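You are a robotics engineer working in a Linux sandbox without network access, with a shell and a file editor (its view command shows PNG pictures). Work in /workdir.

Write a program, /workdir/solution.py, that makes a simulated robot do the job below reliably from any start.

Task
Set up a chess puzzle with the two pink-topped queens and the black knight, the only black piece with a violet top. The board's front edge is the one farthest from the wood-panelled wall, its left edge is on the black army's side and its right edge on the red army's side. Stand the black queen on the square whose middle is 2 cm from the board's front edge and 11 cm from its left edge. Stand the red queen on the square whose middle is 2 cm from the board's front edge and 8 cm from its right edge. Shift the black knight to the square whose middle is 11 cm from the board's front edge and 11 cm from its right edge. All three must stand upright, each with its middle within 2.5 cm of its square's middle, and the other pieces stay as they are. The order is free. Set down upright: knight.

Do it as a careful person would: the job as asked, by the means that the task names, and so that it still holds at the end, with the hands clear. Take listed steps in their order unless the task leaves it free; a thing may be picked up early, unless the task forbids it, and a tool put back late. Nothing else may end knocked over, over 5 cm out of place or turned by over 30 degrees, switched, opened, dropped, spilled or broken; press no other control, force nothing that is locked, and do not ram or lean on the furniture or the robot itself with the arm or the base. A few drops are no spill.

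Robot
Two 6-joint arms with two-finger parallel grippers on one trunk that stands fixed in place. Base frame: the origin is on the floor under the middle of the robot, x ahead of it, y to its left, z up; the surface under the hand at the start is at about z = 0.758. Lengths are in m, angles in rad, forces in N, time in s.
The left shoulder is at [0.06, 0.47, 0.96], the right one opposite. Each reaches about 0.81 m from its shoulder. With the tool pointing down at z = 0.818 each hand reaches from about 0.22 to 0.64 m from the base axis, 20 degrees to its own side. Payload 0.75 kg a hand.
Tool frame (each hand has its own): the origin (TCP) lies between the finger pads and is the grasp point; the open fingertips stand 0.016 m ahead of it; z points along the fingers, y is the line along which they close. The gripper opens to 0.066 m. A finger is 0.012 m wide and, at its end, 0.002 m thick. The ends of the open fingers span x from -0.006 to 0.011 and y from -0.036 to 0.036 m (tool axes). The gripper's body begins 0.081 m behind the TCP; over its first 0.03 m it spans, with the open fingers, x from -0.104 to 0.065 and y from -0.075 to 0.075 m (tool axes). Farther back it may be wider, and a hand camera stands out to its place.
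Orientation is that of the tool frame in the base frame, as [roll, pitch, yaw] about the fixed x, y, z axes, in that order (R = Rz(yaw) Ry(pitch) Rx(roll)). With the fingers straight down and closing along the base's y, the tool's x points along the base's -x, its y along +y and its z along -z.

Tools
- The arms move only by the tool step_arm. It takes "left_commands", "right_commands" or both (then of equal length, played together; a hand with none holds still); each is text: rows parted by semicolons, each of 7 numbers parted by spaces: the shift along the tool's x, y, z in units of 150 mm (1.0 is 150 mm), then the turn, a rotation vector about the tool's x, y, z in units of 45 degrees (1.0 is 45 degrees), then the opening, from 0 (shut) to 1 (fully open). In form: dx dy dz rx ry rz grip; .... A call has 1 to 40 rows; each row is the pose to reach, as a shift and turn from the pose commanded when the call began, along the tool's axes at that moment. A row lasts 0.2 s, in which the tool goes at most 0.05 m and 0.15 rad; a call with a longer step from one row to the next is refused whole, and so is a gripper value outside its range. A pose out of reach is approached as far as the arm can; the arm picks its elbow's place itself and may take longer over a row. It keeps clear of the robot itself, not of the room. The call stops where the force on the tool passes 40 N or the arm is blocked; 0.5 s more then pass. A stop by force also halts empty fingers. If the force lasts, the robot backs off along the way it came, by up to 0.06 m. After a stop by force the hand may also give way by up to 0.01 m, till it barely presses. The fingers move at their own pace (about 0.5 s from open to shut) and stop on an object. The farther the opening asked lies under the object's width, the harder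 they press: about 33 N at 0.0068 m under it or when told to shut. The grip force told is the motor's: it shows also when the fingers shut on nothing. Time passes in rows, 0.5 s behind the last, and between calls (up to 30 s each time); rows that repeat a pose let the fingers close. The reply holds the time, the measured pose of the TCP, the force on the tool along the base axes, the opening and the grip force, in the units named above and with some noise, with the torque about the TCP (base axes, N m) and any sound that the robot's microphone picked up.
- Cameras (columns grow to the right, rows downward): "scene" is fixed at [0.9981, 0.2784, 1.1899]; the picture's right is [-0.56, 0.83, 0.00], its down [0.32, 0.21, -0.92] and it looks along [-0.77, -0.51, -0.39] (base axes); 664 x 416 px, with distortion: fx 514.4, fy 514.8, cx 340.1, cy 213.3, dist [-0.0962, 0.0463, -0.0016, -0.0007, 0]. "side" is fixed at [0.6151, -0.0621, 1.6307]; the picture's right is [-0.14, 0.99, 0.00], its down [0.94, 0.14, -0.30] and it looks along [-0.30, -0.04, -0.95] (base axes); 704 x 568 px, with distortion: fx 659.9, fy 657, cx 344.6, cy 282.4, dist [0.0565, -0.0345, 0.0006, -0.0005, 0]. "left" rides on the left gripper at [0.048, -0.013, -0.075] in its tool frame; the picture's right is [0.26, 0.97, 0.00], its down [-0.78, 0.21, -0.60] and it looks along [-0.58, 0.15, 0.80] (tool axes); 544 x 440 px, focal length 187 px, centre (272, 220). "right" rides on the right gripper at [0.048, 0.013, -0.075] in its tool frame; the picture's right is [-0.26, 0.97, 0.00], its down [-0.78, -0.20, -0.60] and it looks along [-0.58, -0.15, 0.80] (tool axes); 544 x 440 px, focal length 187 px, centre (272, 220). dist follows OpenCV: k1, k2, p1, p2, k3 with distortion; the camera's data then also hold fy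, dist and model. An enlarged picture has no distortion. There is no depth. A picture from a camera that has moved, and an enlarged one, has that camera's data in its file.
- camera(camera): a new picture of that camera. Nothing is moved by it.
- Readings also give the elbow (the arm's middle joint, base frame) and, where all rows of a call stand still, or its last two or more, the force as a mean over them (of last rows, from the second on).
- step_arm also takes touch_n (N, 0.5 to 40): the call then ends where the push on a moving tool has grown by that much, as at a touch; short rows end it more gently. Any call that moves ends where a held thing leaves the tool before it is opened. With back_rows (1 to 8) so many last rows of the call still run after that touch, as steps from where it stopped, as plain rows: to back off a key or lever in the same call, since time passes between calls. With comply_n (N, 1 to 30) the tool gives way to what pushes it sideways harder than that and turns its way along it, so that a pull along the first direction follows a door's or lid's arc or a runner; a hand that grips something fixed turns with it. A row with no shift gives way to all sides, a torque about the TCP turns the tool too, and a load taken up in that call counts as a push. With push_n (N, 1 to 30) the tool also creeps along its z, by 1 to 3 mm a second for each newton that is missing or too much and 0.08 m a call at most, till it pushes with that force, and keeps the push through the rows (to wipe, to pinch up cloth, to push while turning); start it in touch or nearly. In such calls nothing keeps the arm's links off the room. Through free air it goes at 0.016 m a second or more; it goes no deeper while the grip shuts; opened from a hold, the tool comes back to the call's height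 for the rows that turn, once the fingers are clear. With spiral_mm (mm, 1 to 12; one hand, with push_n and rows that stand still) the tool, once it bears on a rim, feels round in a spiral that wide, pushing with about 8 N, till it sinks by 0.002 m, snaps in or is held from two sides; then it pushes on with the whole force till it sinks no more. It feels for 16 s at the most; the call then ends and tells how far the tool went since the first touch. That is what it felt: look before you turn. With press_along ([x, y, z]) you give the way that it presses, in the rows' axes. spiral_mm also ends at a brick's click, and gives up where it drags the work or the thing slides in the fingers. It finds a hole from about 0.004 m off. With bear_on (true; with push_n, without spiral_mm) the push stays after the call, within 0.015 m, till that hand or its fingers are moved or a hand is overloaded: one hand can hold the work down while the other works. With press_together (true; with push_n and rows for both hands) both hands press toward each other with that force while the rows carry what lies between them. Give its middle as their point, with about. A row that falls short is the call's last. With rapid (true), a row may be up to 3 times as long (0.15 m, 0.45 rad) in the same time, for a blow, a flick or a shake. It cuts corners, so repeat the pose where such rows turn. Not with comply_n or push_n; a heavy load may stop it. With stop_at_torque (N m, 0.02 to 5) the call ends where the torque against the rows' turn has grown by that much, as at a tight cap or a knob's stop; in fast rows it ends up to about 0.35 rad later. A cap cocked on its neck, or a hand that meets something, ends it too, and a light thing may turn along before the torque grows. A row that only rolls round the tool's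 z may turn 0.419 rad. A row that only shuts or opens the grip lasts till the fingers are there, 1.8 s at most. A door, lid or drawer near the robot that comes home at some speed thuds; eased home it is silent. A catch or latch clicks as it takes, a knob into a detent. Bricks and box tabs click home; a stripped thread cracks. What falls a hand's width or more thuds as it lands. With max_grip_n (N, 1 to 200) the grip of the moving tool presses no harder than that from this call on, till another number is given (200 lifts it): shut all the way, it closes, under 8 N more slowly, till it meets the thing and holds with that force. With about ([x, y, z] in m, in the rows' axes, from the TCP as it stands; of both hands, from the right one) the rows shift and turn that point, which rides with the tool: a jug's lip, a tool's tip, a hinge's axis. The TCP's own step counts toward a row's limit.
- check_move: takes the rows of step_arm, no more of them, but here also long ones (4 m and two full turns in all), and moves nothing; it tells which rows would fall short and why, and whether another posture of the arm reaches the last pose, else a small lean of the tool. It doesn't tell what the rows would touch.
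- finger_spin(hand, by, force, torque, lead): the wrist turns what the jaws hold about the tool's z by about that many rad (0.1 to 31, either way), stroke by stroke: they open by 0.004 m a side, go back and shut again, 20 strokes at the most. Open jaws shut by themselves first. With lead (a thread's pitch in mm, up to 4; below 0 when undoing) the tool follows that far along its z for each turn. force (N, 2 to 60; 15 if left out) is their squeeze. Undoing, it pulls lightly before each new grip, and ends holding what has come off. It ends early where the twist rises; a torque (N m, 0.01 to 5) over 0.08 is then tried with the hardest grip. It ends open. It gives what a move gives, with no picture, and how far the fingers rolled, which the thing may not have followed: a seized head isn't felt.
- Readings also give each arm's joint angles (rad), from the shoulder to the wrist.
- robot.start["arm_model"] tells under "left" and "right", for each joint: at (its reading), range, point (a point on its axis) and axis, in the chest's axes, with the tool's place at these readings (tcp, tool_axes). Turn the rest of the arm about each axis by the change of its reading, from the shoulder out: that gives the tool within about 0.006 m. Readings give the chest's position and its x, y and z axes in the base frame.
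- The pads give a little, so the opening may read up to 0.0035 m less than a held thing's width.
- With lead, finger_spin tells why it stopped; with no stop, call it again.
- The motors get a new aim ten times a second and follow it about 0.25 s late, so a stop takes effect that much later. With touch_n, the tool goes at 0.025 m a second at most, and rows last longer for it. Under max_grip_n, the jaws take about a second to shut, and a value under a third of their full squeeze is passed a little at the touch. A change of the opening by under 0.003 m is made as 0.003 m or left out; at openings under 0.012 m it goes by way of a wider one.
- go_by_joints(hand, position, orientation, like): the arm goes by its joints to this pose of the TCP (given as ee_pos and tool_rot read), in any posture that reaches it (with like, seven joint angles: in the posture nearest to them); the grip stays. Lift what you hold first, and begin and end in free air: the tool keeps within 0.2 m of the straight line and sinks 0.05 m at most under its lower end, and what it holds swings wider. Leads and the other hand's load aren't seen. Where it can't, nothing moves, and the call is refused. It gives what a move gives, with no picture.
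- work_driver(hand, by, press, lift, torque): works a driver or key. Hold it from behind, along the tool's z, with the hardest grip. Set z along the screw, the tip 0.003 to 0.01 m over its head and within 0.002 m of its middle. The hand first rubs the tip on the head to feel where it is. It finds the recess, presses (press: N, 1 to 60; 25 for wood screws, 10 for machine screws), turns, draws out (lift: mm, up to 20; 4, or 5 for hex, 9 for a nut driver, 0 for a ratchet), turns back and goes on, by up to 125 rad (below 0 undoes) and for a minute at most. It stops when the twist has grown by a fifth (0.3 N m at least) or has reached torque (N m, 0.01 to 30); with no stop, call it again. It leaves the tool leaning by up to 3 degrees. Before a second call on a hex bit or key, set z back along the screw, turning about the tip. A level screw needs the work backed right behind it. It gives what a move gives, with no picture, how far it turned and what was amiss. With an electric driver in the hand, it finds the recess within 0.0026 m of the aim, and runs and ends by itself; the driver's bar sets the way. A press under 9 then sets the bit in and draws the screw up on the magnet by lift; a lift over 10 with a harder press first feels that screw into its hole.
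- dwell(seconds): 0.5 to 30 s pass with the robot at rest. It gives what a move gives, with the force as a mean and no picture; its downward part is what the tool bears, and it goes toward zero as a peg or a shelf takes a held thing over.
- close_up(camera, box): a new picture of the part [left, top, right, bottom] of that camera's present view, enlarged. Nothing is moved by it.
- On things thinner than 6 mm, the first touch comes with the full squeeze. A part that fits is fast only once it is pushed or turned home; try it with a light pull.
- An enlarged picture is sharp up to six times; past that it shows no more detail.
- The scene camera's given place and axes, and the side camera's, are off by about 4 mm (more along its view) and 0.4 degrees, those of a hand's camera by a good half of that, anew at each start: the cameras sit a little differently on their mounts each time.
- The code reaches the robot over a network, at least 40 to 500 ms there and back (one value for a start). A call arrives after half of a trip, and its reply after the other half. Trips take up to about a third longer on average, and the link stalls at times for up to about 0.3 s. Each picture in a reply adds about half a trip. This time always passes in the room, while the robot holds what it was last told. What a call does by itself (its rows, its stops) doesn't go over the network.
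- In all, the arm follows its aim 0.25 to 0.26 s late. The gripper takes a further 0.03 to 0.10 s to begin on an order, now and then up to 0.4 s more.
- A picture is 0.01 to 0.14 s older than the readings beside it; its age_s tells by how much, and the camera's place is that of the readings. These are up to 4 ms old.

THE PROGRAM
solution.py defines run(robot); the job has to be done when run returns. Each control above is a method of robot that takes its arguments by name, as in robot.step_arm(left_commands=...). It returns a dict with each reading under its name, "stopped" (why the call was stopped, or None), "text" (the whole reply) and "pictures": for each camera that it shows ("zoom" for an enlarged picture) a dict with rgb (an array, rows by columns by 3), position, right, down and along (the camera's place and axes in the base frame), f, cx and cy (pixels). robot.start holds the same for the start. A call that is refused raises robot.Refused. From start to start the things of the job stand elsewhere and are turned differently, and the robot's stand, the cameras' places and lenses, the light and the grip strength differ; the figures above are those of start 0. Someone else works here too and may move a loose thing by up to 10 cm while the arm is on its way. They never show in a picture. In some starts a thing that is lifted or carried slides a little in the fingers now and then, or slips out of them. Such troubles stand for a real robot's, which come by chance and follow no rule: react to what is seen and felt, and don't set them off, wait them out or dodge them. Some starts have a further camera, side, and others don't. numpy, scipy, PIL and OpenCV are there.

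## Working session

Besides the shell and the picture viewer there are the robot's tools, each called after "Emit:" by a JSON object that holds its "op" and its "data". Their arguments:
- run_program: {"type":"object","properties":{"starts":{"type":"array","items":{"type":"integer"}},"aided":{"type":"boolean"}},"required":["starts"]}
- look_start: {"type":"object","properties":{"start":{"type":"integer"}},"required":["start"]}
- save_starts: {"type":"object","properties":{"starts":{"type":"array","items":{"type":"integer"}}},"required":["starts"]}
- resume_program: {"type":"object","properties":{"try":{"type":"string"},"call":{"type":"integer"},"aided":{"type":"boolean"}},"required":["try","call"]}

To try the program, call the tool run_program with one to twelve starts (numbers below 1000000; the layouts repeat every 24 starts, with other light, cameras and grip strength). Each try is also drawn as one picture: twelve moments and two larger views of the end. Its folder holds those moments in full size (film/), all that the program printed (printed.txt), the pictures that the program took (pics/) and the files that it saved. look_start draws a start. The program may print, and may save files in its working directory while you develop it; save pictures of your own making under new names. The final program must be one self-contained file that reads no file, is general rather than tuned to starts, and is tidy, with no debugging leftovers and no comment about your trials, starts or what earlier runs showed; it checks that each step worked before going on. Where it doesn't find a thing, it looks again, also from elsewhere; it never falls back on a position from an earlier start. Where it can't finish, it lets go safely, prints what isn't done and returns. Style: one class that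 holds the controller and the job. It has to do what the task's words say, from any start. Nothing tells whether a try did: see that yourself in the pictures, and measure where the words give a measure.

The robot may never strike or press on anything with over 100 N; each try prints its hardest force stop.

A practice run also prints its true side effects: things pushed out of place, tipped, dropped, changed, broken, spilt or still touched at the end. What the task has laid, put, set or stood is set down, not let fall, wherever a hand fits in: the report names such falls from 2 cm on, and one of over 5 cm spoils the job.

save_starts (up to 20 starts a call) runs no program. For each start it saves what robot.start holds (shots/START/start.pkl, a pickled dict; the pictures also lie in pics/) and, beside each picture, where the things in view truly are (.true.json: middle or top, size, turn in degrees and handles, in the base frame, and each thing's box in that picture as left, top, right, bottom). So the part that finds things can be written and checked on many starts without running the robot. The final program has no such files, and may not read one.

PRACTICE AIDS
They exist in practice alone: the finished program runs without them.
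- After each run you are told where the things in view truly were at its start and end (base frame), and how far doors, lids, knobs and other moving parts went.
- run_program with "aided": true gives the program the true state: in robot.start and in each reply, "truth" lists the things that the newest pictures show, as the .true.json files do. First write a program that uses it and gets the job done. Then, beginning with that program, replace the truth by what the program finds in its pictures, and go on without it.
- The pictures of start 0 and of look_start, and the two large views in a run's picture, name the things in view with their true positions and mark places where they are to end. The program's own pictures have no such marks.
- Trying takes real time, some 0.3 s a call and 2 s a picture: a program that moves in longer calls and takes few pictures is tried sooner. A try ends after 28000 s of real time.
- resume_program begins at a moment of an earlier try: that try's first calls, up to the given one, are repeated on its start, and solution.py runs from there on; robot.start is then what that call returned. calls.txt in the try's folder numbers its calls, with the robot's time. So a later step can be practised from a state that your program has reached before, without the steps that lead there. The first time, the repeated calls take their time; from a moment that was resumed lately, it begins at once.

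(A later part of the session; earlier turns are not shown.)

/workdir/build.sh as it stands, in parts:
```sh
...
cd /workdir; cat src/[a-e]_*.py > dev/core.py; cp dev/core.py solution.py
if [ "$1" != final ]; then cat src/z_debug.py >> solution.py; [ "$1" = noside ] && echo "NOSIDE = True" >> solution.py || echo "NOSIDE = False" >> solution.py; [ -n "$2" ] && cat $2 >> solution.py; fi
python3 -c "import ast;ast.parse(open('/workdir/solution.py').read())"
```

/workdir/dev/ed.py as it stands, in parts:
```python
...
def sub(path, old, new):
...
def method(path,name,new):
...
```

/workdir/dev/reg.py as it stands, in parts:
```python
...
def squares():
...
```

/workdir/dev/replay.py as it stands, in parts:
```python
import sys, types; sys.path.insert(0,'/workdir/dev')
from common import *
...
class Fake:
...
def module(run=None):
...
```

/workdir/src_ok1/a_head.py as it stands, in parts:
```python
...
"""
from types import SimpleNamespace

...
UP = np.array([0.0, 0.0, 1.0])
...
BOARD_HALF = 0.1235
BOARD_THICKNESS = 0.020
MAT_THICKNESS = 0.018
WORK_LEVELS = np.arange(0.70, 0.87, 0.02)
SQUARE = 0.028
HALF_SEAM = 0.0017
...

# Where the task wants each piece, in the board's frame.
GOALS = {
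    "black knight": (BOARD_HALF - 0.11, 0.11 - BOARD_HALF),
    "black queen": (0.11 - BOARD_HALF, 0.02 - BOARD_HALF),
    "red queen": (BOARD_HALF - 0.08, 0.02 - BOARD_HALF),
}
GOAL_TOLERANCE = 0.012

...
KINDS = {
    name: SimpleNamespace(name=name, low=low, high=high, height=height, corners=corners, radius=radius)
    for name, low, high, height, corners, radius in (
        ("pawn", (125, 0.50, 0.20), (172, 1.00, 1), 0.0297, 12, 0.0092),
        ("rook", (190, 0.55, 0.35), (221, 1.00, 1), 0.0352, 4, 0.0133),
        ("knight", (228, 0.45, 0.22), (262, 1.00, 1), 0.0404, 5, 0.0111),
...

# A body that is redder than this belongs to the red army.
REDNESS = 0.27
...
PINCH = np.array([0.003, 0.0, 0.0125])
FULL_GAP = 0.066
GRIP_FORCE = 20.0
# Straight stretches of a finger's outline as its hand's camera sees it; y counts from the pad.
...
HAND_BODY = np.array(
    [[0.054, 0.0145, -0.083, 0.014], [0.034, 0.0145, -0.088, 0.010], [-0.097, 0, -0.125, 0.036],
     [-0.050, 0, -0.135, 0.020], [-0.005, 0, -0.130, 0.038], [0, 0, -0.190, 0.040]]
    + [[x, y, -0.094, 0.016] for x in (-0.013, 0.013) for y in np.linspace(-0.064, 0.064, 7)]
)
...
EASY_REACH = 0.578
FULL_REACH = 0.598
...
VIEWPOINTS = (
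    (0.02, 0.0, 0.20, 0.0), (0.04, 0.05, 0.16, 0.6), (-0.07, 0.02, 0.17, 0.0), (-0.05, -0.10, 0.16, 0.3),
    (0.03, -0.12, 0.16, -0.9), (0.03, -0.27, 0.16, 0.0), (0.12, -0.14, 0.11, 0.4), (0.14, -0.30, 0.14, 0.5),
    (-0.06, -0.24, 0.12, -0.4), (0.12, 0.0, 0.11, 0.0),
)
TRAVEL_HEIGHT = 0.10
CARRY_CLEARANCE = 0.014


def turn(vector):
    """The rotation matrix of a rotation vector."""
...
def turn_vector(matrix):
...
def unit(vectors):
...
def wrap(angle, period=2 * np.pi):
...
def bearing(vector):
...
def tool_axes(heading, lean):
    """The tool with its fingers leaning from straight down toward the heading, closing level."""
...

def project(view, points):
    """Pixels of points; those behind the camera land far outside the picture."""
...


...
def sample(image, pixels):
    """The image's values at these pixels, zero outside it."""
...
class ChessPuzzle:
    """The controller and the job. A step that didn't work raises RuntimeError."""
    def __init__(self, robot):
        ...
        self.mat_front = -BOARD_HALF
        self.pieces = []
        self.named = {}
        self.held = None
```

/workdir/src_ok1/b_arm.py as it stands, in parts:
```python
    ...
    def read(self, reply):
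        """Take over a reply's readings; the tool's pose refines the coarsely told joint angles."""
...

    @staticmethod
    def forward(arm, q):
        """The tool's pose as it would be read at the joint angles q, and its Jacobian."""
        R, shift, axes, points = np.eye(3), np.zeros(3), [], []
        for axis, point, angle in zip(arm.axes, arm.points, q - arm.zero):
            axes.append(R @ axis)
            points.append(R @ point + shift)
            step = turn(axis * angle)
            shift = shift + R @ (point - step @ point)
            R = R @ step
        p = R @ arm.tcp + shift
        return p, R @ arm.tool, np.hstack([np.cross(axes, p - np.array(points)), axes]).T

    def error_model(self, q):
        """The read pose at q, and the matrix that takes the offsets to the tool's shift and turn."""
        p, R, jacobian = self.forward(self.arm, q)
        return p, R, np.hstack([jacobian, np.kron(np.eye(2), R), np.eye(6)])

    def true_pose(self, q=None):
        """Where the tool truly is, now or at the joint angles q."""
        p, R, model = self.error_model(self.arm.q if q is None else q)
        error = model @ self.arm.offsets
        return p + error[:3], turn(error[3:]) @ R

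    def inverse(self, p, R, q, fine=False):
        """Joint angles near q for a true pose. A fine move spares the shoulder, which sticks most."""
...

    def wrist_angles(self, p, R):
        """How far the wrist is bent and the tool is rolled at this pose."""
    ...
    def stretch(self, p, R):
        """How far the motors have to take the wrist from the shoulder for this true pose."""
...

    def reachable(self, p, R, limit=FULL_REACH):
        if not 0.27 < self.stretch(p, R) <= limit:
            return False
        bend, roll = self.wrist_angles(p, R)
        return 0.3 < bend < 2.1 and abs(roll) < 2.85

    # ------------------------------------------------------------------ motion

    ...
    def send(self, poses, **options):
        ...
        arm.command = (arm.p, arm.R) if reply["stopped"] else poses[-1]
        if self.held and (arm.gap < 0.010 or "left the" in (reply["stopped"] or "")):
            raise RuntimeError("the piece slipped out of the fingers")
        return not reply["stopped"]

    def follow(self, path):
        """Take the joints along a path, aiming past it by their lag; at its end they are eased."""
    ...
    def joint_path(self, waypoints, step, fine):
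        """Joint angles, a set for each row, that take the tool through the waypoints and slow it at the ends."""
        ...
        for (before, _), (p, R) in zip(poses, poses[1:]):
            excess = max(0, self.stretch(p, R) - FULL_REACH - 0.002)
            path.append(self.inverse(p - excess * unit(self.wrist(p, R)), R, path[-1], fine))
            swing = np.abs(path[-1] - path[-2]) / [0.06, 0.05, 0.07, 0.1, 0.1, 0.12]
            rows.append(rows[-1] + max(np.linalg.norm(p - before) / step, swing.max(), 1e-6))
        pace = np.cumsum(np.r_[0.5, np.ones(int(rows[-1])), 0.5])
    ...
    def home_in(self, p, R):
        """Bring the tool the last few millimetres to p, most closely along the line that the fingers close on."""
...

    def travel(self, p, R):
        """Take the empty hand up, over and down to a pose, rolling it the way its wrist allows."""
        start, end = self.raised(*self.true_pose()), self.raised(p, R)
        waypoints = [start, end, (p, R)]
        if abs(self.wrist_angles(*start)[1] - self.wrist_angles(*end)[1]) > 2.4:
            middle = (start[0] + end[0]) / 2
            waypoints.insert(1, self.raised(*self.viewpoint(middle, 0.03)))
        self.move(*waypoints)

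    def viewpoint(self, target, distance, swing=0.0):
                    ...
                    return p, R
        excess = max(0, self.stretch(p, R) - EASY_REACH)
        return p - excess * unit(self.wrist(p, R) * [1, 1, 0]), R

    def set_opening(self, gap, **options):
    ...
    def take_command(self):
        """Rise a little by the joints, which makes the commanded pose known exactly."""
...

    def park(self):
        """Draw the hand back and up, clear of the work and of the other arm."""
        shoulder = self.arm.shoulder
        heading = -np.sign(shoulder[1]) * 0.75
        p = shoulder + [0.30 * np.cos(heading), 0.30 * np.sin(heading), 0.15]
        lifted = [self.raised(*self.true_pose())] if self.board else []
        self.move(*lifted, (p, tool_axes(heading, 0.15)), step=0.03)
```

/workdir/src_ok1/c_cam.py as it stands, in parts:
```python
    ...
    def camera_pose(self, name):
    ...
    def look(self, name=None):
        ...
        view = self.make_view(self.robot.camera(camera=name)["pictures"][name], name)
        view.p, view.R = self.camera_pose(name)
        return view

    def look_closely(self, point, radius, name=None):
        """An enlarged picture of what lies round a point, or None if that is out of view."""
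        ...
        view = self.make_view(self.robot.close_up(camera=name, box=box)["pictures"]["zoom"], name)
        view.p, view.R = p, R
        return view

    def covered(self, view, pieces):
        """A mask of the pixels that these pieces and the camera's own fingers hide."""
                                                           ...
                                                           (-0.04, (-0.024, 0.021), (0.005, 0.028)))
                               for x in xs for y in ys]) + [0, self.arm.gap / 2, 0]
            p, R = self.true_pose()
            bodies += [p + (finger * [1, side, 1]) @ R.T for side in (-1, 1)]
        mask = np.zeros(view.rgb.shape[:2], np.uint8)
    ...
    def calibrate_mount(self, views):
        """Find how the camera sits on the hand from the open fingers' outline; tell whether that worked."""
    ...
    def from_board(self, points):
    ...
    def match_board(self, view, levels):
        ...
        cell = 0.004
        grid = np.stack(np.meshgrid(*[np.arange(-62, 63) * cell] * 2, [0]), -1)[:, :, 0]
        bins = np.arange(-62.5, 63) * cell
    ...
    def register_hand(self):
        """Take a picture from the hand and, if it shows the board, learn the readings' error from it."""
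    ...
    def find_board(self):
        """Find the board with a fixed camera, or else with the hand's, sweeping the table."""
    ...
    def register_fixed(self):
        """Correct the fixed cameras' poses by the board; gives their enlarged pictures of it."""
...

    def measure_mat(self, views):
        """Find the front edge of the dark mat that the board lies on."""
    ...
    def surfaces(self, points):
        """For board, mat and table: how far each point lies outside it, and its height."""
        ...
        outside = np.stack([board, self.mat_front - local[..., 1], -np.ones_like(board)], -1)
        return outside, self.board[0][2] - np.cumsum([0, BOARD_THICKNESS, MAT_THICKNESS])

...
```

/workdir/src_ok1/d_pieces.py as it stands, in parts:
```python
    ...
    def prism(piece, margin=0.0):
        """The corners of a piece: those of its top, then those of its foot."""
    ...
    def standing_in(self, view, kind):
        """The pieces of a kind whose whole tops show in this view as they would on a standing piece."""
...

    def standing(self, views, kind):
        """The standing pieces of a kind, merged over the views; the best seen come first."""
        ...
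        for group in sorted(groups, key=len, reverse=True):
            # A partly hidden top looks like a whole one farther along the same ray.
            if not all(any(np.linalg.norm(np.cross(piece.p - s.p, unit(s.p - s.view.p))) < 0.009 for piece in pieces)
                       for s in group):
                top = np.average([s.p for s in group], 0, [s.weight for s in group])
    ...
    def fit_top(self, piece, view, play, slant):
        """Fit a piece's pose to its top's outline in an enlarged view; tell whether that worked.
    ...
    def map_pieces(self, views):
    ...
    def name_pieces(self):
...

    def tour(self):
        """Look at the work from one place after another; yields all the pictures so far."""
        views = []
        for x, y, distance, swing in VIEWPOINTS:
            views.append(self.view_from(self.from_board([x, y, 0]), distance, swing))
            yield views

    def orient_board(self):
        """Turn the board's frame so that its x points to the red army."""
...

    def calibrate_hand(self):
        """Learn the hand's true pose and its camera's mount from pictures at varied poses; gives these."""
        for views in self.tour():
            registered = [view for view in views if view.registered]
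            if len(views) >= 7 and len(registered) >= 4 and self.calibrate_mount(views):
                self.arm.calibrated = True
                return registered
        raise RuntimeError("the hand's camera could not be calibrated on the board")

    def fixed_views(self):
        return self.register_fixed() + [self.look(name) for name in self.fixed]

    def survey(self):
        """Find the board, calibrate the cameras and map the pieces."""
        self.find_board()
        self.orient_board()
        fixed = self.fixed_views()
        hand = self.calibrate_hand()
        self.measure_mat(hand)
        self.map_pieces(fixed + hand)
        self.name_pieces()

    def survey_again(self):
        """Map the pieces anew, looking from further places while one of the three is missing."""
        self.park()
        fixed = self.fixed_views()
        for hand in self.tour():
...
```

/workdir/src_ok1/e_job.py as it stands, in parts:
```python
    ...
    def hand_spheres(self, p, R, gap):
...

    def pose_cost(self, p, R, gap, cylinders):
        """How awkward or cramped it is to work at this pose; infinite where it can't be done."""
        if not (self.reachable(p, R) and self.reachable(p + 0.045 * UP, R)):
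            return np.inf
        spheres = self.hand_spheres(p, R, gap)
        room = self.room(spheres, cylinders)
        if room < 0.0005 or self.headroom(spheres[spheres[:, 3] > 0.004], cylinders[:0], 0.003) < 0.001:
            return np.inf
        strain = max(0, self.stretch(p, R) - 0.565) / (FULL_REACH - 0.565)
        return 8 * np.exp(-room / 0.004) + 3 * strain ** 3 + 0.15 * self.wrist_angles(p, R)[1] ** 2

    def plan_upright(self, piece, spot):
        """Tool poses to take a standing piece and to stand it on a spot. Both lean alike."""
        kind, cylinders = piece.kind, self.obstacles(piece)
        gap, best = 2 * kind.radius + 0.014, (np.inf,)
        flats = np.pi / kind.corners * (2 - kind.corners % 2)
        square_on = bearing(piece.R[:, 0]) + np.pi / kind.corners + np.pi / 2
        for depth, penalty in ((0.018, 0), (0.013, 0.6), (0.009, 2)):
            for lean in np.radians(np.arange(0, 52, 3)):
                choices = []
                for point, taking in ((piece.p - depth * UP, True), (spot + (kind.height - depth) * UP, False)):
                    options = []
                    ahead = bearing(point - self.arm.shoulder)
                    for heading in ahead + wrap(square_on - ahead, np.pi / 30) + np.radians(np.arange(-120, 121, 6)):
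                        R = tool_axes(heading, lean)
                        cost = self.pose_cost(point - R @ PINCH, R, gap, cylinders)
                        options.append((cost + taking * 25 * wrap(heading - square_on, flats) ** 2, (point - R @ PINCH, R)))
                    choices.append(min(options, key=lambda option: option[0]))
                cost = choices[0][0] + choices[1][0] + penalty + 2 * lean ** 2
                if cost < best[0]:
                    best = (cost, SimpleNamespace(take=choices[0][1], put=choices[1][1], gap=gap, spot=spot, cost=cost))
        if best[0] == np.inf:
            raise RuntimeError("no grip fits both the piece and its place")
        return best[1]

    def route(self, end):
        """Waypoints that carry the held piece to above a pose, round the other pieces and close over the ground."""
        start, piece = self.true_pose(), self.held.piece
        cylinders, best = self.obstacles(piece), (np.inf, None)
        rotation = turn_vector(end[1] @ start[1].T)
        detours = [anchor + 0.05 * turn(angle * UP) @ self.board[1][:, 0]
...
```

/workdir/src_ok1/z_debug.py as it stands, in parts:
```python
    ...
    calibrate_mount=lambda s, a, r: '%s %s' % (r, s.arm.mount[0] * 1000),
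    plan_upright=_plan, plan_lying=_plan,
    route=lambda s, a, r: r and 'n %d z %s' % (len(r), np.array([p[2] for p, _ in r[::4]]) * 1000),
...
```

```bash
cd /workdir && python3 - <<'E'
import sys; sys.path.insert(0,'/workdir/dev')
from ed import *
# ---------------- head
sub('a_head.py','GOAL_TOLERANCE = 0.012','GOAL_TOLERANCE = 0.018\nROUNDS = 10')
sub('a_head.py','''TRAVEL_HEIGHT = 0.10
''','''HEADINGS = np.radians(np.arange(0, 360, 6))
TRAVEL_HEIGHT = 0.10
''')
sub('a_head.py','''def project(view''','''def heading_of(R):
    return bearing(R[:, 1]) - np.pi / 2


def tilt_of(R):
    return np.arccos(np.clip(R[2, 2], -1, 1))


def lattice(xs, ys):
    """Points at the height zero, a row for each y and a column for each x."""
    return np.stack(np.meshgrid(xs, ys, [0.0]), -1)[:, :, 0]


def disc(radius, spacing):
    """Level offsets that fill a circle."""
    steps = np.arange(-round(radius / spacing), round(radius / spacing) + 1) * spacing
    points = lattice(steps, steps).reshape(-1, 3)
    return points[np.linalg.norm(points, axis=1) <= radius]


def project(view''')
sub('a_head.py','''        self.pieces = []
''','''        self.spare_spots = []
        self.first_survey = None
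        self.pieces = []
''')
# ---------------- arm
method('b_arm.py','wrist_angles','''
    def swing(self, p, R):
        """How far the tool's heading is off the arm's direction at this pose."""
        return wrap(heading_of(R) - bearing(self.wrist(p, R)))

    def wrist_angles(self, p, R):
        """How far the forearm is twisted, the wrist is bent and the tool is rolled at this pose."""
        wrist, swing = self.wrist(p, R), self.swing(p, R)
        elbow_axis = unit(np.array([-wrist[1], wrist[0], 0]))
        forearm = turn(np.arccos(min(1, np.linalg.norm(wrist) / self.arm.length)) * elbow_axis) @ unit(wrist)
        hinge = np.cross(forearm, R[:, 2])
        return (np.arctan2(elbow_axis @ R[:, 2], elbow_axis @ hinge), np.arccos(min(1, forearm @ R[:, 2])),
                wrap(np.arctan2(hinge @ R[:, 0], hinge @ R[:, 1]) + swing) - swing)
''')
method('b_arm.py','reachable','''
    def reachable(self, p, R, limit=FULL_REACH):
        if abs(self.swing(p, R)) > 2.7 or not 0.27 < self.stretch(p, R) <= limit:
            return False
        twist, bend, roll = self.wrist_angles(p, R)
        return abs(twist) < 2.2 and 0.3 < bend < 2.05 and abs(roll) < 2.8
''')
method('b_arm.py','move','''
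    def move(self, *waypoints, step=0.02, fine=False):
        """Move the tool through true poses. Friction alone can trip a stop, so one stop is followed by a slow try."""
        for pace in (step, min(step, 0.006)):
            finished = self.follow(self.joint_path(waypoints, pace, fine))
            here, axes = self.true_pose()
            misses = [np.linalg.norm(p - here) + 0.05 * np.linalg.norm(turn_vector(R @ axes.T)) for p, R in waypoints]
            if finished and misses[-1] < 0.02:
                return
            waypoints = waypoints[int(np.argmin(misses)):]
        raise RuntimeError("the arm did not get where it was sent")

    def rise(self, height):
        p, R = self.true_pose()
        self.move((p + height * UP, R), step=0.006)

    def sweep(self, start, end, part):
        """The tool's axes a part of the way from one pose to another, turning the way that the wrist allows."""
        spin = self.swing(*end) - self.swing(*start) + bearing(self.wrist(*end)) - bearing(self.wrist(*start))
        rest = turn_vector(turn(-spin * UP) @ end[1] @ start[1].T)
        return turn(part * spin * UP) @ turn(part * rest) @ start[1]
''')
method('b_arm.py','raised','''
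    def within_reach(self, p, R, limit=FULL_REACH):
        """This pose, drawn toward the shoulder if it lies too far out."""
        return p - max(0, self.stretch(p, R) - limit) * unit(self.wrist(p, R) * [1, 1, 0]), R

    def raised(self, p, R):
        """This pose, lifted if need be so that the whole hand passes over every piece."""
        body = self.hand_spheres(p, R, FULL_GAP)
        lowest = min((body[:, 2] - body[:, 3]).min() + 0.016, p[2])
        return self.within_reach(p + UP * max(0, self.board[0][2] + TRAVEL_HEIGHT - lowest), R)
''')
method('b_arm.py','travel','''
    def travel(self, p, R):
        """Take the empty hand up, over and down to a pose; it leans less on the way if the wrist would straighten."""
        start, end = self.raised(*self.true_pose()), self.raised(p, R)
        ways = [[self.raised(start[0] + part * (end[0] - start[0]), self.sweep(start, end, part, ease))
                 for part in np.linspace(0, 1, 13)] for ease in (0, 0.5, 1)]
        self.move(*max(ways, key=lambda way: sum(self.reachable(*pose, np.inf) for pose in way)), (p, R))
''')
method('b_arm.py','sweep','''
    def sweep(self, start, end, part, ease):
        """The tool's axes a part of the way between two poses, turning the way that the wrist allows.

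        ease is the share of its lean that the tool gives up halfway.
        """
        spin = self.swing(*end) - self.swing(*start) + bearing(self.wrist(*end)) - bearing(self.wrist(*start))
        R = turn(part * spin * UP) @ turn(part * turn_vector(turn(-spin * UP) @ end[1] @ start[1].T)) @ start[1]
        return turn(ease * np.sin(np.pi * part) * np.cross(UP, R[:, 2])) @ R
''')
sub('b_arm.py','''            excess = max(0, self.stretch(p, R) - FULL_REACH - 0.002)
            path.append(self.inverse(p - excess * unit(self.wrist(p, R)), R, path[-1], fine))
            swing = np.abs(path[-1] - path[-2]) / [0.06, 0.05, 0.07, 0.1, 0.1, 0.12]
            rows.append(rows[-1] + max(np.linalg.norm(p - before) / step, swing.max(), 1e-6))''','''            path.append(self.inverse(*self.within_reach(p, R, FULL_REACH + 0.003), path[-1], fine))
            joint_rows = np.abs(path[-1] - path[-2]) / [0.06, 0.05, 0.07, 0.1, 0.1, 0.12]
            rows.append(rows[-1] + max(np.linalg.norm(p - before) / step, joint_rows.max(), 1e-6))''')
sub('b_arm.py','''        excess = max(0, self.stretch(p, R) - EASY_REACH)
        return p - excess * unit(self.wrist(p, R) * [1, 1, 0]), R''','''        return self.within_reach(p, R, EASY_REACH)''')
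sub('b_arm.py','''        if self.held and (arm.gap < 0.010 or "left the" in (reply["stopped"] or "")):
            raise RuntimeError("the piece slipped out of the fingers")
''','''        if self.held and arm.gap < 0.010:
            self.held = None
            raise RuntimeError("the piece slipped out of the fingers")
        if self.held and reply["stopped"]:
            self.measure_held()
''')
method('b_arm.py','park','''
    def park(self):
        """Draw the hand back and up, clear of the work and of the other arm."""
        shoulder = self.arm.shoulder
        heading = -np.sign(shoulder[1]) * 0.75
        pose = shoulder + [0.30 * np.cos(heading), 0.30 * np.sin(heading), 0.15], tool_axes(heading, 0.15)
        if self.board:
            self.travel(*pose)
        else:
            self.move(pose)
''')
# ---------------- cameras
sub('c_cam.py','''        view.p, view.R = self.camera_pose(name)
        return view

    def look_closely''','''        (view.p, view.R), view.gap = self.camera_pose(name), self.arm.gap
        return view

    def look_closely''')
sub('c_cam.py','''        view.p, view.R = p, R
''','''        view.p, view.R, view.gap = p, R, self.arm.gap
''')
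sub('c_cam.py','''+ [0, self.arm.gap / 2, 0]
            p, R = self.true_pose()
            bodies += [p + (finger * [1, side, 1]) @ R.T for side in (-1, 1)]''','''+ [0, view.gap / 2, 0]
            seat, axes = self.arms[view.name].mount
            bodies += [view.p + (finger * [1, side, 1] - seat) @ axes @ view.R.T for side in (-1, 1)]''')
sub('c_cam.py','grid = np.stack(np.meshgrid(*[np.arange(-62, 63) * cell] * 2, [0]), -1)[:, :, 0]','grid = lattice(*[np.arange(-62, 63) * cell] * 2)')
method('c_cam.py','measure_mat','''
    @staticmethod
    def wooden(view, points):
        r, _, b = np.moveaxis(sample(view.rgb, project(view, points)), -1, 0)
        return (r > 90) & (r > 1.08 * b) | (r > 240)

    def measure_table(self, views):
        """Find the front edge of the dark mat that the board lies on, and bare spots of table before it."""
        ys = -BOARD_HALF - np.arange(0.0, 0.3, 0.002)
        lines = self.from_board(lattice(np.linspace(-0.12, 0.12, 13), ys).swapaxes(0, 1) - MAT_DEPTH * UP)
        found = []
        for view in views:
            wood = self.wooden(view, lines)
            mat = ~wood & (sample(1 - self.covered(view, self.pieces), project(view, lines)) > 0)
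            for line_wood, line_mat in zip(wood, mat):
                found += [ys[i] for i in range(6, len(ys) - 8) if line_mat[i - 6:i].all() and line_wood[i:i + 8].all()]
        if len(found) < 5:
            raise RuntimeError("the edge of the mat was not found")
        self.mat_front = np.median(found)
        spots = self.from_board(lattice(np.arange(-0.09, 0.19, 0.03), [self.mat_front - 0.05])[0] - TABLE_DEPTH * UP)
        bare = np.any([self.wooden(view, spots[:, None] + disc(0.036, 0.006)) for view in views], 0)
        self.spare_spots = list(spots[bare.mean(1) > 0.85])
''')
sub('c_cam.py','np.cumsum([0, BOARD_THICKNESS, MAT_THICKNESS])','np.array([0, MAT_DEPTH, TABLE_DEPTH])')
sub('a_head.py','''BOARD_THICKNESS = 0.020
MAT_THICKNESS = 0.018
WORK_LEVELS = np.arange(0.70, 0.87, 0.02)
''','')
sub('a_head.py','''
# Where the task wants''','''# The heights at which the board is looked for, and how far under its squares mat and table lie.
WORK_LEVELS = np.arange(0.70, 0.87, 0.02)
MAT_DEPTH = 0.020
TABLE_DEPTH = 0.038

# Where the task wants''')
method('c_cam.py','level','''
    def level(self, points):
        """The height of the surface under each point."""
        outside, heights = self.surfaces(points)
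        return np.where(outside <= 0, heights, 0).max(-1)

    def grounded(self, points):
        return points * [1, 1, 0] + self.level(points)[..., None] * UP
''')
# ---------------- pieces
method('d_pieces.py','tour','''
    def tour(self):
        """Look at the work from one place after another; yields all the pictures so far, by their places."""
        views = {}
        for x, y, distance, swing in VIEWPOINTS:
            views[x, y] = self.view_from(self.from_board([x, y, 0]), distance, swing)
            yield views
''')
method('d_pieces.py','calibrate_hand','''
    def calibrate_hand(self):
        """Learn the hand's true pose and its camera's mount from pictures at varied poses; gives these."""
        for views in self.tour():
            pictures = list(views.values())
            if len(views) >= SHORT_TOUR and sum(v.registered for v in pictures) >= 4 and self.calibrate_mount(pictures):
                self.arm.calibrated = True
                return {place: view for place, view in views.items() if view.registered}
        raise RuntimeError("the hand's camera could not be calibrated on the board")
''')
method('d_pieces.py','fixed_views','''
    def fixed_views(self):
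        """Enlarged pictures of the board and of the table before it from the fixed cameras."""
        views = {(name, y): self.look_closely(self.from_board([0, y, 0]), 0.15, name)
                 for name in self.fixed for y in (0, -0.24)}
        return {place: view for place, view in views.items() if view}
''')
method('d_pieces.py','survey','''
    def survey(self):
        """Find the board, calibrate the cameras and map the pieces."""
        self.find_board()
        self.orient_board()
        self.register_fixed()
        views = self.fixed_views()
        from_hand = self.calibrate_hand()
        self.measure_table(from_hand.values())
        views.update(from_hand)
        self.map_pieces(views.values())
        self.name_pieces()
        self.first_survey = SimpleNamespace(views=views, pieces=[copy(piece) for piece in self.pieces])
''')
sub('a_head.py','from types import','from copy import copy\nfrom types import')
sub('a_head.py','''HEADINGS =''','''SHORT_TOUR = 8
HEADINGS =''')
sub('a_head.py','''(0.12, -0.14, 0.11, 0.4), (0.14, -0.30, 0.14, 0.5),
    (-0.06, -0.24, 0.12, -0.4), (0.12, 0.0, 0.11, 0.0),''','''(0.12, -0.14, 0.11, 0.4), (0.15, -0.28, 0.18, -0.2),
    (-0.10, -0.24, 0.16, 0.0), (0.14, 0.0, 0.11, 0.0), (0.0, -0.36, 0.16, -0.3), (0.22, -0.18, 0.14, 0.4),''')
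method('d_pieces.py','survey_again','''
    def changes(self, views, points):
        """How unlike the first survey's pictures these are at each point, from 0 to 1."""
        total, count = np.zeros((2, *points.shape[:-1]))
        for place in views.keys() & self.first_survey.views.keys():
            pair = ((views[place], self.pieces), (self.first_survey.views[place], self.first_survey.pieces))
            now, before = (np.log(sample(view.rgb, project(view, points)) + 12) for view, _ in pair)
            seen = np.all([sample(1 - self.covered(view, pieces), project(view, points)) for view, pieces in pair], 0)
            if seen.any():
                difference = now - before - np.median((now - before)[seen], 0)
                total += seen * np.clip(np.abs(difference).max(-1) / 0.3 - 0.5, 0, 1)
                count += seen
        return total / (count + 0.5)

    def find_fallen(self, kind, views):
        """A lying piece where the pictures have changed in a patch of its shape, or None."""
        cell = 0.002
        ground = self.grounded(self.from_board(lattice(np.arange(-0.25, 0.3, cell), np.arange(-0.42, 0.18, cell))))
        changed = self.changes(views, ground + LYING_HEIGHT * UP).astype(np.float32)
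        patch, best = lattice(*[np.arange(-18, 19) * cell] * 2), (0.35, None, None)
        for yaw in np.radians(np.arange(0, 180, 2)):
            beyond = (np.abs(patch @ turn(yaw * UP))[..., :2] - [kind.height / 2, kind.radius]).max(-1)
            inside = np.clip(0.5 - beyond / cell, 0, 1)
            rim = np.clip(3 - beyond / cell, 0, 1) - inside
            template = (inside / inside.sum() - 0.7 * rim / rim.sum()).astype(np.float32)
            _, score, _, (column, row) = cv2.minMaxLoc(cv2.filter2D(changed, -1, template))
            if score > best[0]:
                best = (score, ground[row, column], self.board[1] @ turn(yaw * UP)[:, 0])
        _, middle, along = best
        if middle is None:
            return None
        ends = self.grounded(middle + np.outer([0.5, -0.5], kind.height * along))
        ends[:, 2] = np.maximum(ends[:, 2], middle[2]) + LYING_HEIGHT
        candidates = []
        for top, foot in (ends, ends[::-1]):
            axis = unit(top - foot)
            across = unit(np.cross(UP, axis))
            candidates.append(SimpleNamespace(kind=kind, p=ends.mean(0) + kind.height / 2 * axis,
                                              R=np.c_[across, np.cross(axis, across), axis]))
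        return max(candidates, key=lambda piece: sum(self.top_evidence(piece, view) for view in views.values()))

    def top_evidence(self, piece, view):
        """Above zero if a view shows the top's colour where this piece would have it, below if it should but doesn't."""
        facing = unit(view.p - piece.p) @ piece.R[:, 2]
        pixels = project(view, piece.p + disc(0.007, 0.002) @ piece.R.T)
        coloured = sample(self.top_mask(view, piece.kind, shaded=True), pixels) / 255
        return max(0, facing - 0.15) * np.mean((coloured - 0.2) * sample(1 - self.covered(view, self.pieces), pixels))

    def survey_again(self):
        """Map the pieces anew, looking from further places while one of the three is missing."""
        self.park()
        views = self.fixed_views()
        for from_hand in self.tour():
            views.update(from_hand)
            if len(from_hand) in (SHORT_TOUR, len(VIEWPOINTS)):
                self.map_pieces(views.values())
                self.name_pieces()
                if self.named.keys() >= GOALS.keys():
                    return
        for name in GOALS.keys() - self.named.keys():
            fallen = self.find_fallen(KINDS[name.split()[1]], views)
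            if fallen:
                self.pieces.append(fallen)
                self.named[name] = fallen

    def watch(self):
        """Take a picture from the hand; a piece that has newly turned up near it is added to the map."""
        view = self.register_hand()
        for kind in KINDS.values():
            for seen in self.standing_in(view, kind):
                if np.linalg.norm(seen.p - view.p) < 0.25 and not self.explained(seen, self.pieces, 0.014):
                    self.pieces.append(seen)
''')
sub('a_head.py','''# A body that is redder''','''LYING_HEIGHT = 0.009
# A body that is redder''')
method('d_pieces.py','blobs','''
    @staticmethod
    def top_mask(view, kind, shaded):
        """The pixels that have the colour of this kind's top, if need be also in deep shade."""
        mask = cv2.inRange(view.hsv, kind.low, kind.high)
        if shaded:
            mask |= cv2.inRange(view.hsv, (kind.low[0], max(0.4, kind.low[1]), 0.11), kind.high)
        return cv2.morphologyEx(mask, cv2.MORPH_OPEN, cv2.getStructuringElement(cv2.MORPH_CROSS, (3, 3)))

    def blobs(self, view, kind, shaded=False):
        """The outlines of the patches that have the colour of this kind's top."""
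        outlines = cv2.findContours(self.top_mask(view, kind, shaded), cv2.RETR_EXTERNAL, cv2.CHAIN_APPROX_NONE)[0]
        return [outline[:, 0].astype(float) for outline in outlines if cv2.contourArea(outline) >= 10]
''')
sub('d_pieces.py','''            # A partly hidden top looks like a whole one farther along the same ray.
            if not all(any(np.linalg.norm(np.cross(piece.p - s.p, unit(s.p - s.view.p))) < 0.009 for piece in pieces)
                       for s in group):''','''            if not all(self.explained(sighting, pieces, 0.009) for sighting in group):''')
sub('d_pieces.py','''    def standing(self, views, kind):''','''    @staticmethod
    def explained(sighting, pieces, play):
        """Whether a sighting's ray passes a known top; a partly hidden top looks like a whole one farther off."""
        ray = unit(sighting.p - sighting.view.p)
        return any(piece.kind is sighting.kind and np.linalg.norm(np.cross(piece.p - sighting.p, ray)) < play
                   for piece in pieces)

    def standing(self, views, kind):''')
# ---------------- job
s=open('/workdir/src/e_job.py').read()
s=s[:s.index('    def pose_cost(')]+'''    def pose_cost(self, p, R, gap, cylinders):
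        """How awkward or cramped it is to work at this pose; infinite where it can't be done."""
        if not (self.reachable(p, R) and self.reachable(p + HOVER * UP, R)):
            return np.inf
        spheres = self.hand_spheres(p, R, gap)
        room = self.room(spheres, cylinders)
        if room < 0.0005 or self.headroom(spheres, cylinders[:0], 0.002) < 0.001:
            return np.inf
        body_room = self.headroom(spheres[-len(HAND_BODY):], cylinders, 0.005)
        strain = max(0, self.stretch(p, R) - 0.565) / (FULL_REACH - 0.565)
        twist, _, roll = self.wrist_angles(p, R)
        return (8 * np.exp(-room / 0.004) + 4 * np.exp(-max(0, body_room) / 0.006) + 3 * strain ** 3
                + 0.15 * roll ** 2 + 0.05 * twist ** 4)

    def best_pose(self, point, lean, headings, gap, cylinders, penalties=0.0):
        """The cheapest way (cost, pose) to pinch at a point with this lean and one of these headings."""
        poses = [(point - R @ PINCH, R) for R in (tool_axes(heading, lean) for heading in headings)]
        costs = np.array([self.pose_cost(*pose, gap, cylinders) for pose in poses]) + penalties
        return costs.min(), poses[costs.argmin()]

    def shifts(self, piece, spots):
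        """Yields plans to take a standing piece, square on to a side, and stand it on one of the spots."""
        kind, cylinders = piece.kind, self.obstacles(piece)
        gap = 2 * kind.radius + FINGER_PLAY
        square_on = bearing(piece.R[:, 0]) + np.pi / kind.corners + np.pi / 2
        askew = 25 * wrap(HEADINGS, np.pi / kind.corners * (2 - kind.corners % 2)) ** 2
        for depth, penalty in ((0.021, 0), (0.017, 0.3), (0.013, 0.9), (0.009, 2.5)):
            for lean in np.radians(np.arange(0, 46, 3)):
                cost, take = self.best_pose(piece.p - depth * UP, lean, square_on + HEADINGS, gap, cylinders, askew)
                for spot in spots if cost < np.inf else ():
                    more, put = self.best_pose(spot + (kind.height - depth) * UP, lean, HEADINGS, gap, cylinders)
                    yield Plan(cost + more + penalty + 2 * lean ** 2, take, put, gap, spot, True)

    def raisings(self, piece, spots):
        """Yields plans to take a lying piece with the fingers leaning toward its foot, and to stand it on a spot."""
        kind, cylinders = piece.kind, self.obstacles(piece)
        gap, pinch = 2 * kind.radius + FINGER_PLAY, self.middle(piece) - 0.001 * UP
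        for lean in RAISING_LEAN + np.radians([-6, -3, 0, 3, 6]):
            cost, take = self.best_pose(pinch, lean, [bearing(-piece.R[:, 2])], gap, cylinders)
            for spot in spots if cost < 8 else ():
                more, put = self.best_pose(spot + kind.height / 2 * UP, lean - tilt_of(piece.R), HEADINGS, gap, cylinders)
                yield Plan(cost + more + 5 * np.linalg.norm(spot - pinch), take, put, gap, spot, True)

    def turnings(self, piece, spots):
        """Yields plans to take a lying piece, across or end to end, and to lay it where and how it can be raised."""
        kind, cylinders = piece.kind, self.obstacles(piece)
        pinch, height = self.middle(piece) - 0.002 * UP, (LYING_HEIGHT - 0.001) * UP
        gaps = (2 * kind.radius + FINGER_PLAY, kind.height + FINGER_PLAY)
        to_raise = [maximum_filter1d([self.best_pose(spot + height, RAISING_LEAN, [heading], gaps[0], cylinders)[0]
                                      for heading in HEADINGS], 5, mode="wrap") for spot in spots]
        for quarter in range(4):
            gap, offset = gaps[quarter % 2], quarter * np.pi / 2
            for lean in np.radians(np.arange(-24, 46, 6)):
                cost, take = self.best_pose(pinch, lean, [bearing(-piece.R[:, 2]) + offset], gap, cylinders)
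                for spot, then in zip(spots, to_raise) if cost < np.inf else ():
                    more, put = self.best_pose(spot + height, lean, HEADINGS + offset, gap, cylinders, then)
                    yield Plan(cost + more + lean ** 2 + 5 * np.linalg.norm(spot - pinch), take, put, gap, spot, False)

    def free_spot(self, piece, near, reach):
        """The place within reach of a point where a piece stands best: flat, clear of others and close to it."""
        spots, cylinders = self.grounded(near + disc(reach, 0.002)), self.obstacles(piece)
        room = (np.linalg.norm(spots[:, None, :2] - cylinders[:, :2], axis=-1) - cylinders[:, 3]).min(1)
        room = np.minimum(room, np.abs(self.surfaces(spots)[0]).min(1)) - piece.kind.radius
        return spots[np.argmin(np.linalg.norm((spots - near)[:, :2], axis=1) + 0.04 * np.exp(-room / 0.004))]

    def plan(self, name):
        """The best next step for a piece with the working arm, or None; a spare spot serves where its square can't."""
        piece = self.named[name]
        cylinders = self.obstacles(piece)
        spares = [spot for spot in self.spare_spots if self.room(np.array([[*spot, 0.04]]), cylinders) > 0]
        if tilt_of(piece.R) > 0.5:
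            choices = [self.raisings(piece, spares), self.turnings(piece, spares)]
        else:
            shoulder = self.arms["right"].shoulder
            nearer = [spot for spot in spares if np.linalg.norm(spot - shoulder) < np.linalg.norm(piece.p - shoulder) - 0.03]
            choices = [self.shifts(piece, [self.free_spot(piece, self.goal(name), GOAL_TOLERANCE - 0.004)]),
                       self.shifts(piece, nearer)]
        for plans in choices:
            best = min(plans, key=lambda plan: plan.cost, default=None)
            if best and best.cost < np.inf:
                return best
        return None

    def load_spheres(self, p, R):
        """Spheres that cover the hand at this pose and the piece in it."""
        held = self.held
        return np.vstack([self.hand_spheres(p, R, self.arm.gap),
                          self.piece_spheres(held.piece.kind, p + R @ held.p, R @ held.R)])

    def route(self, end):
        """Waypoints that carry the held piece to above a pose, round the other pieces and close over the ground."""
        start = self.true_pose()
        cylinders, best = self.obstacles(self.held.piece), (np.inf, None)
        turning = abs(self.swing(*end) - self.swing(*start)) + np.linalg.norm(end[1][2] - start[1][2])
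        detours = [anchor + 0.05 * turn(angle * UP) @ self.board[1][:, 0]
                   for anchor in (start[0], end[0]) for angle in np.arange(8) * np.pi / 4]
        for ease, via in product((0, 0.6), [(start[0] + end[0]) / 2] + detours):
            corners = np.array([start[0], via, end[0]]) * [1, 1, 0]
            marks = np.r_[0, np.cumsum(np.linalg.norm(np.diff(corners, axis=0), axis=1) + 1e-9)]
            poses, heights, crowding = [], [], 0
            for part in np.linspace(0, 1, int(max(marks[-1] / 0.006, turning / 0.08)) + 2):
                p = np.array([np.interp(part * marks[-1], marks, axis) for axis in corners.T])
                R = self.sweep(start, end, part, ease)
                spheres = self.load_spheres(p, R)
                heights.append(CARRY_CLEARANCE - self.headroom(spheres, cylinders, 0.002))
                crowding += np.exp(-self.room(spheres + [0, 0, heights[-1], 0], cylinders) / 0.005)
                poses.append((p, R))
            heights = maximum_filter1d(heights, 5, mode="nearest")
            poses = [(p + height * UP, R) for (p, R), height in zip(poses, heights)]
            cost = marks[-1] + 5 * heights.max() + 2 * heights.mean() + 0.03 * crowding + 0.2 * ease
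            cost += 0.05 * sum(not self.reachable(*pose, FULL_REACH + 0.003) for pose in poses)
            if cost < best[0]:
                best = (cost, poses)
        return best[1]

    # ------------------------------------------------------------------ handling a piece

    def measure(self, piece):
        """Look at a piece's top from close by; a lying piece whose top is turned away stays as mapped."""
        self.watch()
        if tilt_of(piece.R) < 0.5:
            play, slant = (0.006, 0.006, 0.002), 0.004
        elif self.top_shows(piece):
            play, slant = (0.003, 0.003, 0.003), 0.01
        else:
            return
        if not self.fit_top(piece, self.look_closely(piece.p, 0.024), play, slant):
            raise RuntimeError("the piece is not where it was expected")

    def top_shows(self, piece):
        return unit(self.camera_pose(self.arm.side)[0] - piece.p) @ piece.R[:, 2] > 0.12

    def measure_held(self):
        """See how the piece sits in the fingers."""
        held, piece = self.held, self.held.piece
        p, R = self.true_pose()
        piece.p, piece.R = p + R @ held.p, R @ held.R
        if not self.top_shows(piece):
            return
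        view = self.look_closely(piece.p, 0.028)
        # A top that faces the camera tells little about its tilt.
        slant = 0.02 + 0.13 * (1 - (unit(view.p - piece.p) @ piece.R[:, 2]) ** 2)
        if not self.fit_top(piece, view, (0.004, 0.004, 0.006), slant):
            raise RuntimeError("the piece is not seen in the fingers")
        held.p, held.R = R.T @ (piece.p - p), R.T @ piece.R

    def pick(self, piece, plan):
        offset, R = plan.take[0] - piece.p, plan.take[1]
        self.arm.opening = plan.gap
        self.move((piece.p + offset + 0.034 * UP, R), step=0.01)
        self.measure(piece)
        self.home_in(piece.p + offset + 0.029 * UP, R)
        self.move((piece.p + offset + 0.008 * UP, R), step=0.006)
        self.measure(piece)
        self.home_in(piece.p + offset, R)
        self.set_opening(0.0, max_grip_n=GRIP_FORCE)
        if not -0.009 < self.arm.gap - (plan.gap - FINGER_PLAY) < 0.003:
            raise RuntimeError("the fingers did not close on the piece")
        p, R = self.true_pose()
        self.held = SimpleNamespace(piece=piece, p=R.T @ (piece.p - p), R=R.T @ piece.R)
        self.measure_held()
        self.rise(CARRY_CLEARANCE)
        self.measure_held()

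    def carry(self, end):
        """Carry the piece to above a pose in short legs; after each, look whether it has slid."""
        held = self.held
        route, seat = self.route(end), held.p
        for leg in np.array_split(np.arange(len(route)), 1 + len(route) // 14):
            self.move(*[(p + R @ (seat - held.p), R) for p, R in route[leg[0]:leg[-1] + 1]], step=0.012)
            self.measure_held()
            if (held.p - PINCH) @ held.R[:, 2] < 0.004:
                raise RuntimeError("the piece has slid too far in the fingers")
            known = len(self.pieces)
            self.watch()
            newcomers = self.obstacles(held.piece)[known - 1:]
            if len(newcomers) and min(self.room(self.load_spheres(*pose), newcomers) for pose in route[leg[-1]:]) < 0.003:
                raise RuntimeError("another piece has come into the way")

    def landing(self, plan):
        """The tool's pose at which the held piece rests on the plan's spot."""
        if not plan.upright:
            return plan.put
        held, R = self.held, plan.put[1]
        R = turn(unit(np.cross(R @ held.R[:, 2], UP)) * tilt_of(R @ held.R)) @ R
        return plan.spot + held.piece.kind.height * UP - R @ held.p, R

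    def set_down(self, spot):
        """Lower the held piece onto a spot till it is seen to touch."""
        piece = self.held.piece
        for height in (0.005, -0.0015, -0.002, -0.002):
            p, R = self.true_pose()
            above = self.prism(piece)[:, 2].min() - spot[2]
            if above < 0.0015:
                return
            self.move((p + (spot - self.middle(piece)) * [1, 1, 0] + (height - above) * UP, R), step=0.003)
            self.measure_held()

    def release(self):
        """Open the fingers a little, unless they are open or empty already, and draw them off upward."""
        self.held = None
        if self.arm.opening == 0 and self.arm.gap > 0.004:
            self.set_opening(min(FULL_GAP, self.arm.gap + 0.003 + FINGER_PLAY))
        self.rise(HOVER - 0.005)

    def let_go(self):
        """Get clear after a trouble; a piece that is still held is first set down close by."""
        with suppress(RuntimeError):
            if self.held:
                piece = self.held.piece
                with suppress(RuntimeError):
                    self.measure_held()
                spot, (p, R) = self.free_spot(piece, self.middle(piece), 0.04), self.true_pose()
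                self.move(*self.route((p + spot - self.middle(piece), R)), step=0.008)
                self.measure_held()
                self.set_down(spot)
        self.release()
        self.move(self.raised(*self.true_pose()))
        self.take_command()

    # ------------------------------------------------------------------ the job

    def goal(self, name):
        """The middle of the square that the task's measures name."""
        return self.from_board(self.squares[np.linalg.norm(self.squares[:, :2] - GOALS[name], axis=1).argmin()])

    def undone(self):
        """The names of the pieces that are not known to stand on their squares."""
        return [name for name in GOALS if name not in self.named or tilt_of(self.named[name].R) > 0.1
                or np.linalg.norm((self.named[name].p - self.goal(name))[:2]) > GOAL_TOLERANCE]

    def change_hands(self, side):
        if self.arm.side != side:
            self.park()
            self.arm = self.arms[side]

    def advance(self, name):
        """Take a piece one step on: onto its square if that can be done, else to where it can."""
        if name not in self.named:
            raise RuntimeError(f"the {name} was not found")
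        piece, plan = self.named[name], self.plan(name)
        if not plan:
            self.change_hands("left")
            if not self.arm.calibrated and self.plan(name):
                self.calibrate_hand()
            plan = self.plan(name)
        if plan:
            self.travel(plan.take[0] + HOVER * UP, plan.take[1])
            self.measure(piece)
            plan = self.plan(name)
        if not plan:
            raise RuntimeError(f"no grip fits the {name}")
        self.pick(piece, plan)
        self.carry(self.landing(plan))
        self.set_down(plan.spot)
        self.release()
        if plan.upright:
            piece.p, piece.R = plan.spot + piece.kind.height * UP, turn(bearing(piece.R[:, 0]) * UP)
            self.measure(piece)

    def work(self):
        """Handle the pieces in turn; after a trouble, a step halfway and at the end, look at everything again."""
        setbacks = dict.fromkeys(GOALS, 0)
        for _ in range(ROUNDS):
            for name in sorted(self.undone(), key=lambda name: setbacks[name] // 3):
                try:
                    self.advance(name)
                except (RuntimeError, self.robot.Refused) as trouble:
                    print(f"With the {name}: {trouble}. Looking again.")
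                    setbacks[name] += 1
                    self.let_go()
                    break
                if name in self.undone():
                    break
            self.change_hands("right")
            self.survey_again()
            if not self.undone():
                return

    def run(self):
        try:
            for side in ("left", "right"):
                self.arm = self.arms[side]
                self.take_command()
                self.park()
            self.survey()
            self.work()
        except (RuntimeError, self.robot.Refused) as trouble:
            print(f"Giving up: {trouble}.")
        with suppress(RuntimeError, self.robot.Refused):
            self.park()
        for name in self.undone():
            print(f"Not done: the {name} is not seen standing on its square.")


def run(robot):
    ChessPuzzle(robot).run()
'''
open('/workdir/src/e_job.py','w').write(s)
sub('a_head.py','from copy import copy\n','from collections import namedtuple\nfrom contextlib import suppress\nfrom copy import copy\nfrom itertools import product\n')
sub('a_head.py','''CARRY_CLEARANCE = 0.014
''','''HOVER = 0.045
CARRY_CLEARANCE = 0.014

# One pick and place: the tool's poses for both, the fingers' opening, the place and how the piece ends there.
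Plan = namedtuple("Plan", "cost take put gap spot upright")
''')
sub('a_head.py','''GRIP_FORCE =''','''FINGER_PLAY = 0.014
GRIP_FORCE =''')
sub('z_debug.py','plan_upright=_plan, plan_lying=_plan,','plan=_plan, find_fallen=lambda s, a, r: r and "%s axis %s" % (_tr(s, r), r.R[:, 2] * 100), watch=lambda s, a, r: len(s.pieces),')
sub('z_debug.py','bring=','set_down=lambda s, a, r: "", advance=')
E
./build.sh side; python3 -m pyflakes dev/core.py 2>&1 | head; cat > dev/t6.py <<'E'
from replay import *
import time
np.set_printoptions(precision=0,suppress=True)
old=module('010_start42'); j0=play(old,'010_start42',26); m=module()
j=m.ChessPuzzle(Fake('010_start42')); j.__dict__.update(j0.__dict__)
views={id(v):v for p in j.pieces for v in p.views if v.name=='right'}.values()
for v in views: v.gap=0.066
j.measure_table(views); print(len(j.spare_spots),j.mat_front)
def ps(P): return '%s hd %.0f lean %.0f str %.0f w %s'%(P[0]*1000,np.degrees(m.heading_of(P[1])),np.degrees(np.arctan2(-P[1][2,0],-P[1][2,2])),j.stretch(*P)*1000,np.degrees(j.wrist_angles(*P)))
def pp(n):
    t=time.time(); r=j.plan(n); print('  ',r and (r.upright,round(r.cost,1).item(),round(r.gap*1000),ps(r.take),ps(r.put)),'%.1fs'%(time.time()-t)); return r
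if __name__=='__main__':
  for n in m.GOALS: pp(n)
  q=j.named['black queen']
  for xy in ((0,-0.26),(-0.02,-0.16),(0,-0.03)):
    for yaw in range(0,360,60):
        a=m.turn(np.radians(yaw)*m.UP)[:,0]; c=j.grounded(j.from_board([*xy,0]))+0.009*m.UP; x=np.cross(m.UP,-a)
        q.p=c-0.023*a; q.R=np.c_[x,np.cross(-a,x),-a]; print(xy,yaw,end=''); pp('black queen')
E
cd dev; python3 t6.py
```

```text
python3.13: No module named pyflakes
10 -0.1995
   (True, 3.0, 36, '[ 601. -180.  816.] hd 50 lean 27 str 532 w [ 17.  42. -37.]', '[ 581. -247.  816.] hd 90 lean 27 str 540 w [ 30.  63. -89.]') 2.0s
   (True, 0.2, 36, '[461.  11. 783.] hd 38 lean 15 str 572 w [-4. 59. 15.]', '[ 542. -160.  821.] hd 30 lean 15 str 521 w [-1. 51.  3.]') 1.9s
   (True, 0.2, 36, '[370. -71. 783.] hd 77 lean -0 str 502 w [  0.  59. -25.]', '[ 506. -200.  821.] hd 54 lean -0 str 523 w [  0.  67. -23.]') 3.4s
(0, -0.26) 0Traceback (most recent call last):
  File "/workdir/dev/t6.py", line 18, in <module>
    q.p=c-0.023*a; q.R=np.c_[x,np.cross(-a,x),-a]; print(xy,yaw,end=''); pp('black queen')
                                                                         ~~^^^^^^^^^^^^^^^
  File "/workdir/dev/t6.py", line 11, in pp
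    t=time.time(); r=j.plan(n); print('  ',r and (r.upright,round(r.cost,1).item(),round(r.gap*1000),ps(r.take),ps(r.put)),'%.1fs'%(time.time()-t)); return r
                     ~~~~~~^^^
  File "/workdir/dev/core.py", line 1218, in plan
    best = min(plans, key=lambda plan: plan.cost, default=None)
  File "/workdir/dev/core.py", line 1177, in raisings
    for lean in RAISING_LEAN + np.radians([-6, -3, 0, 3, 6]):
                ^^^^^^^^^^^^
NameError: name 'RAISING_LEAN' is not defined
```

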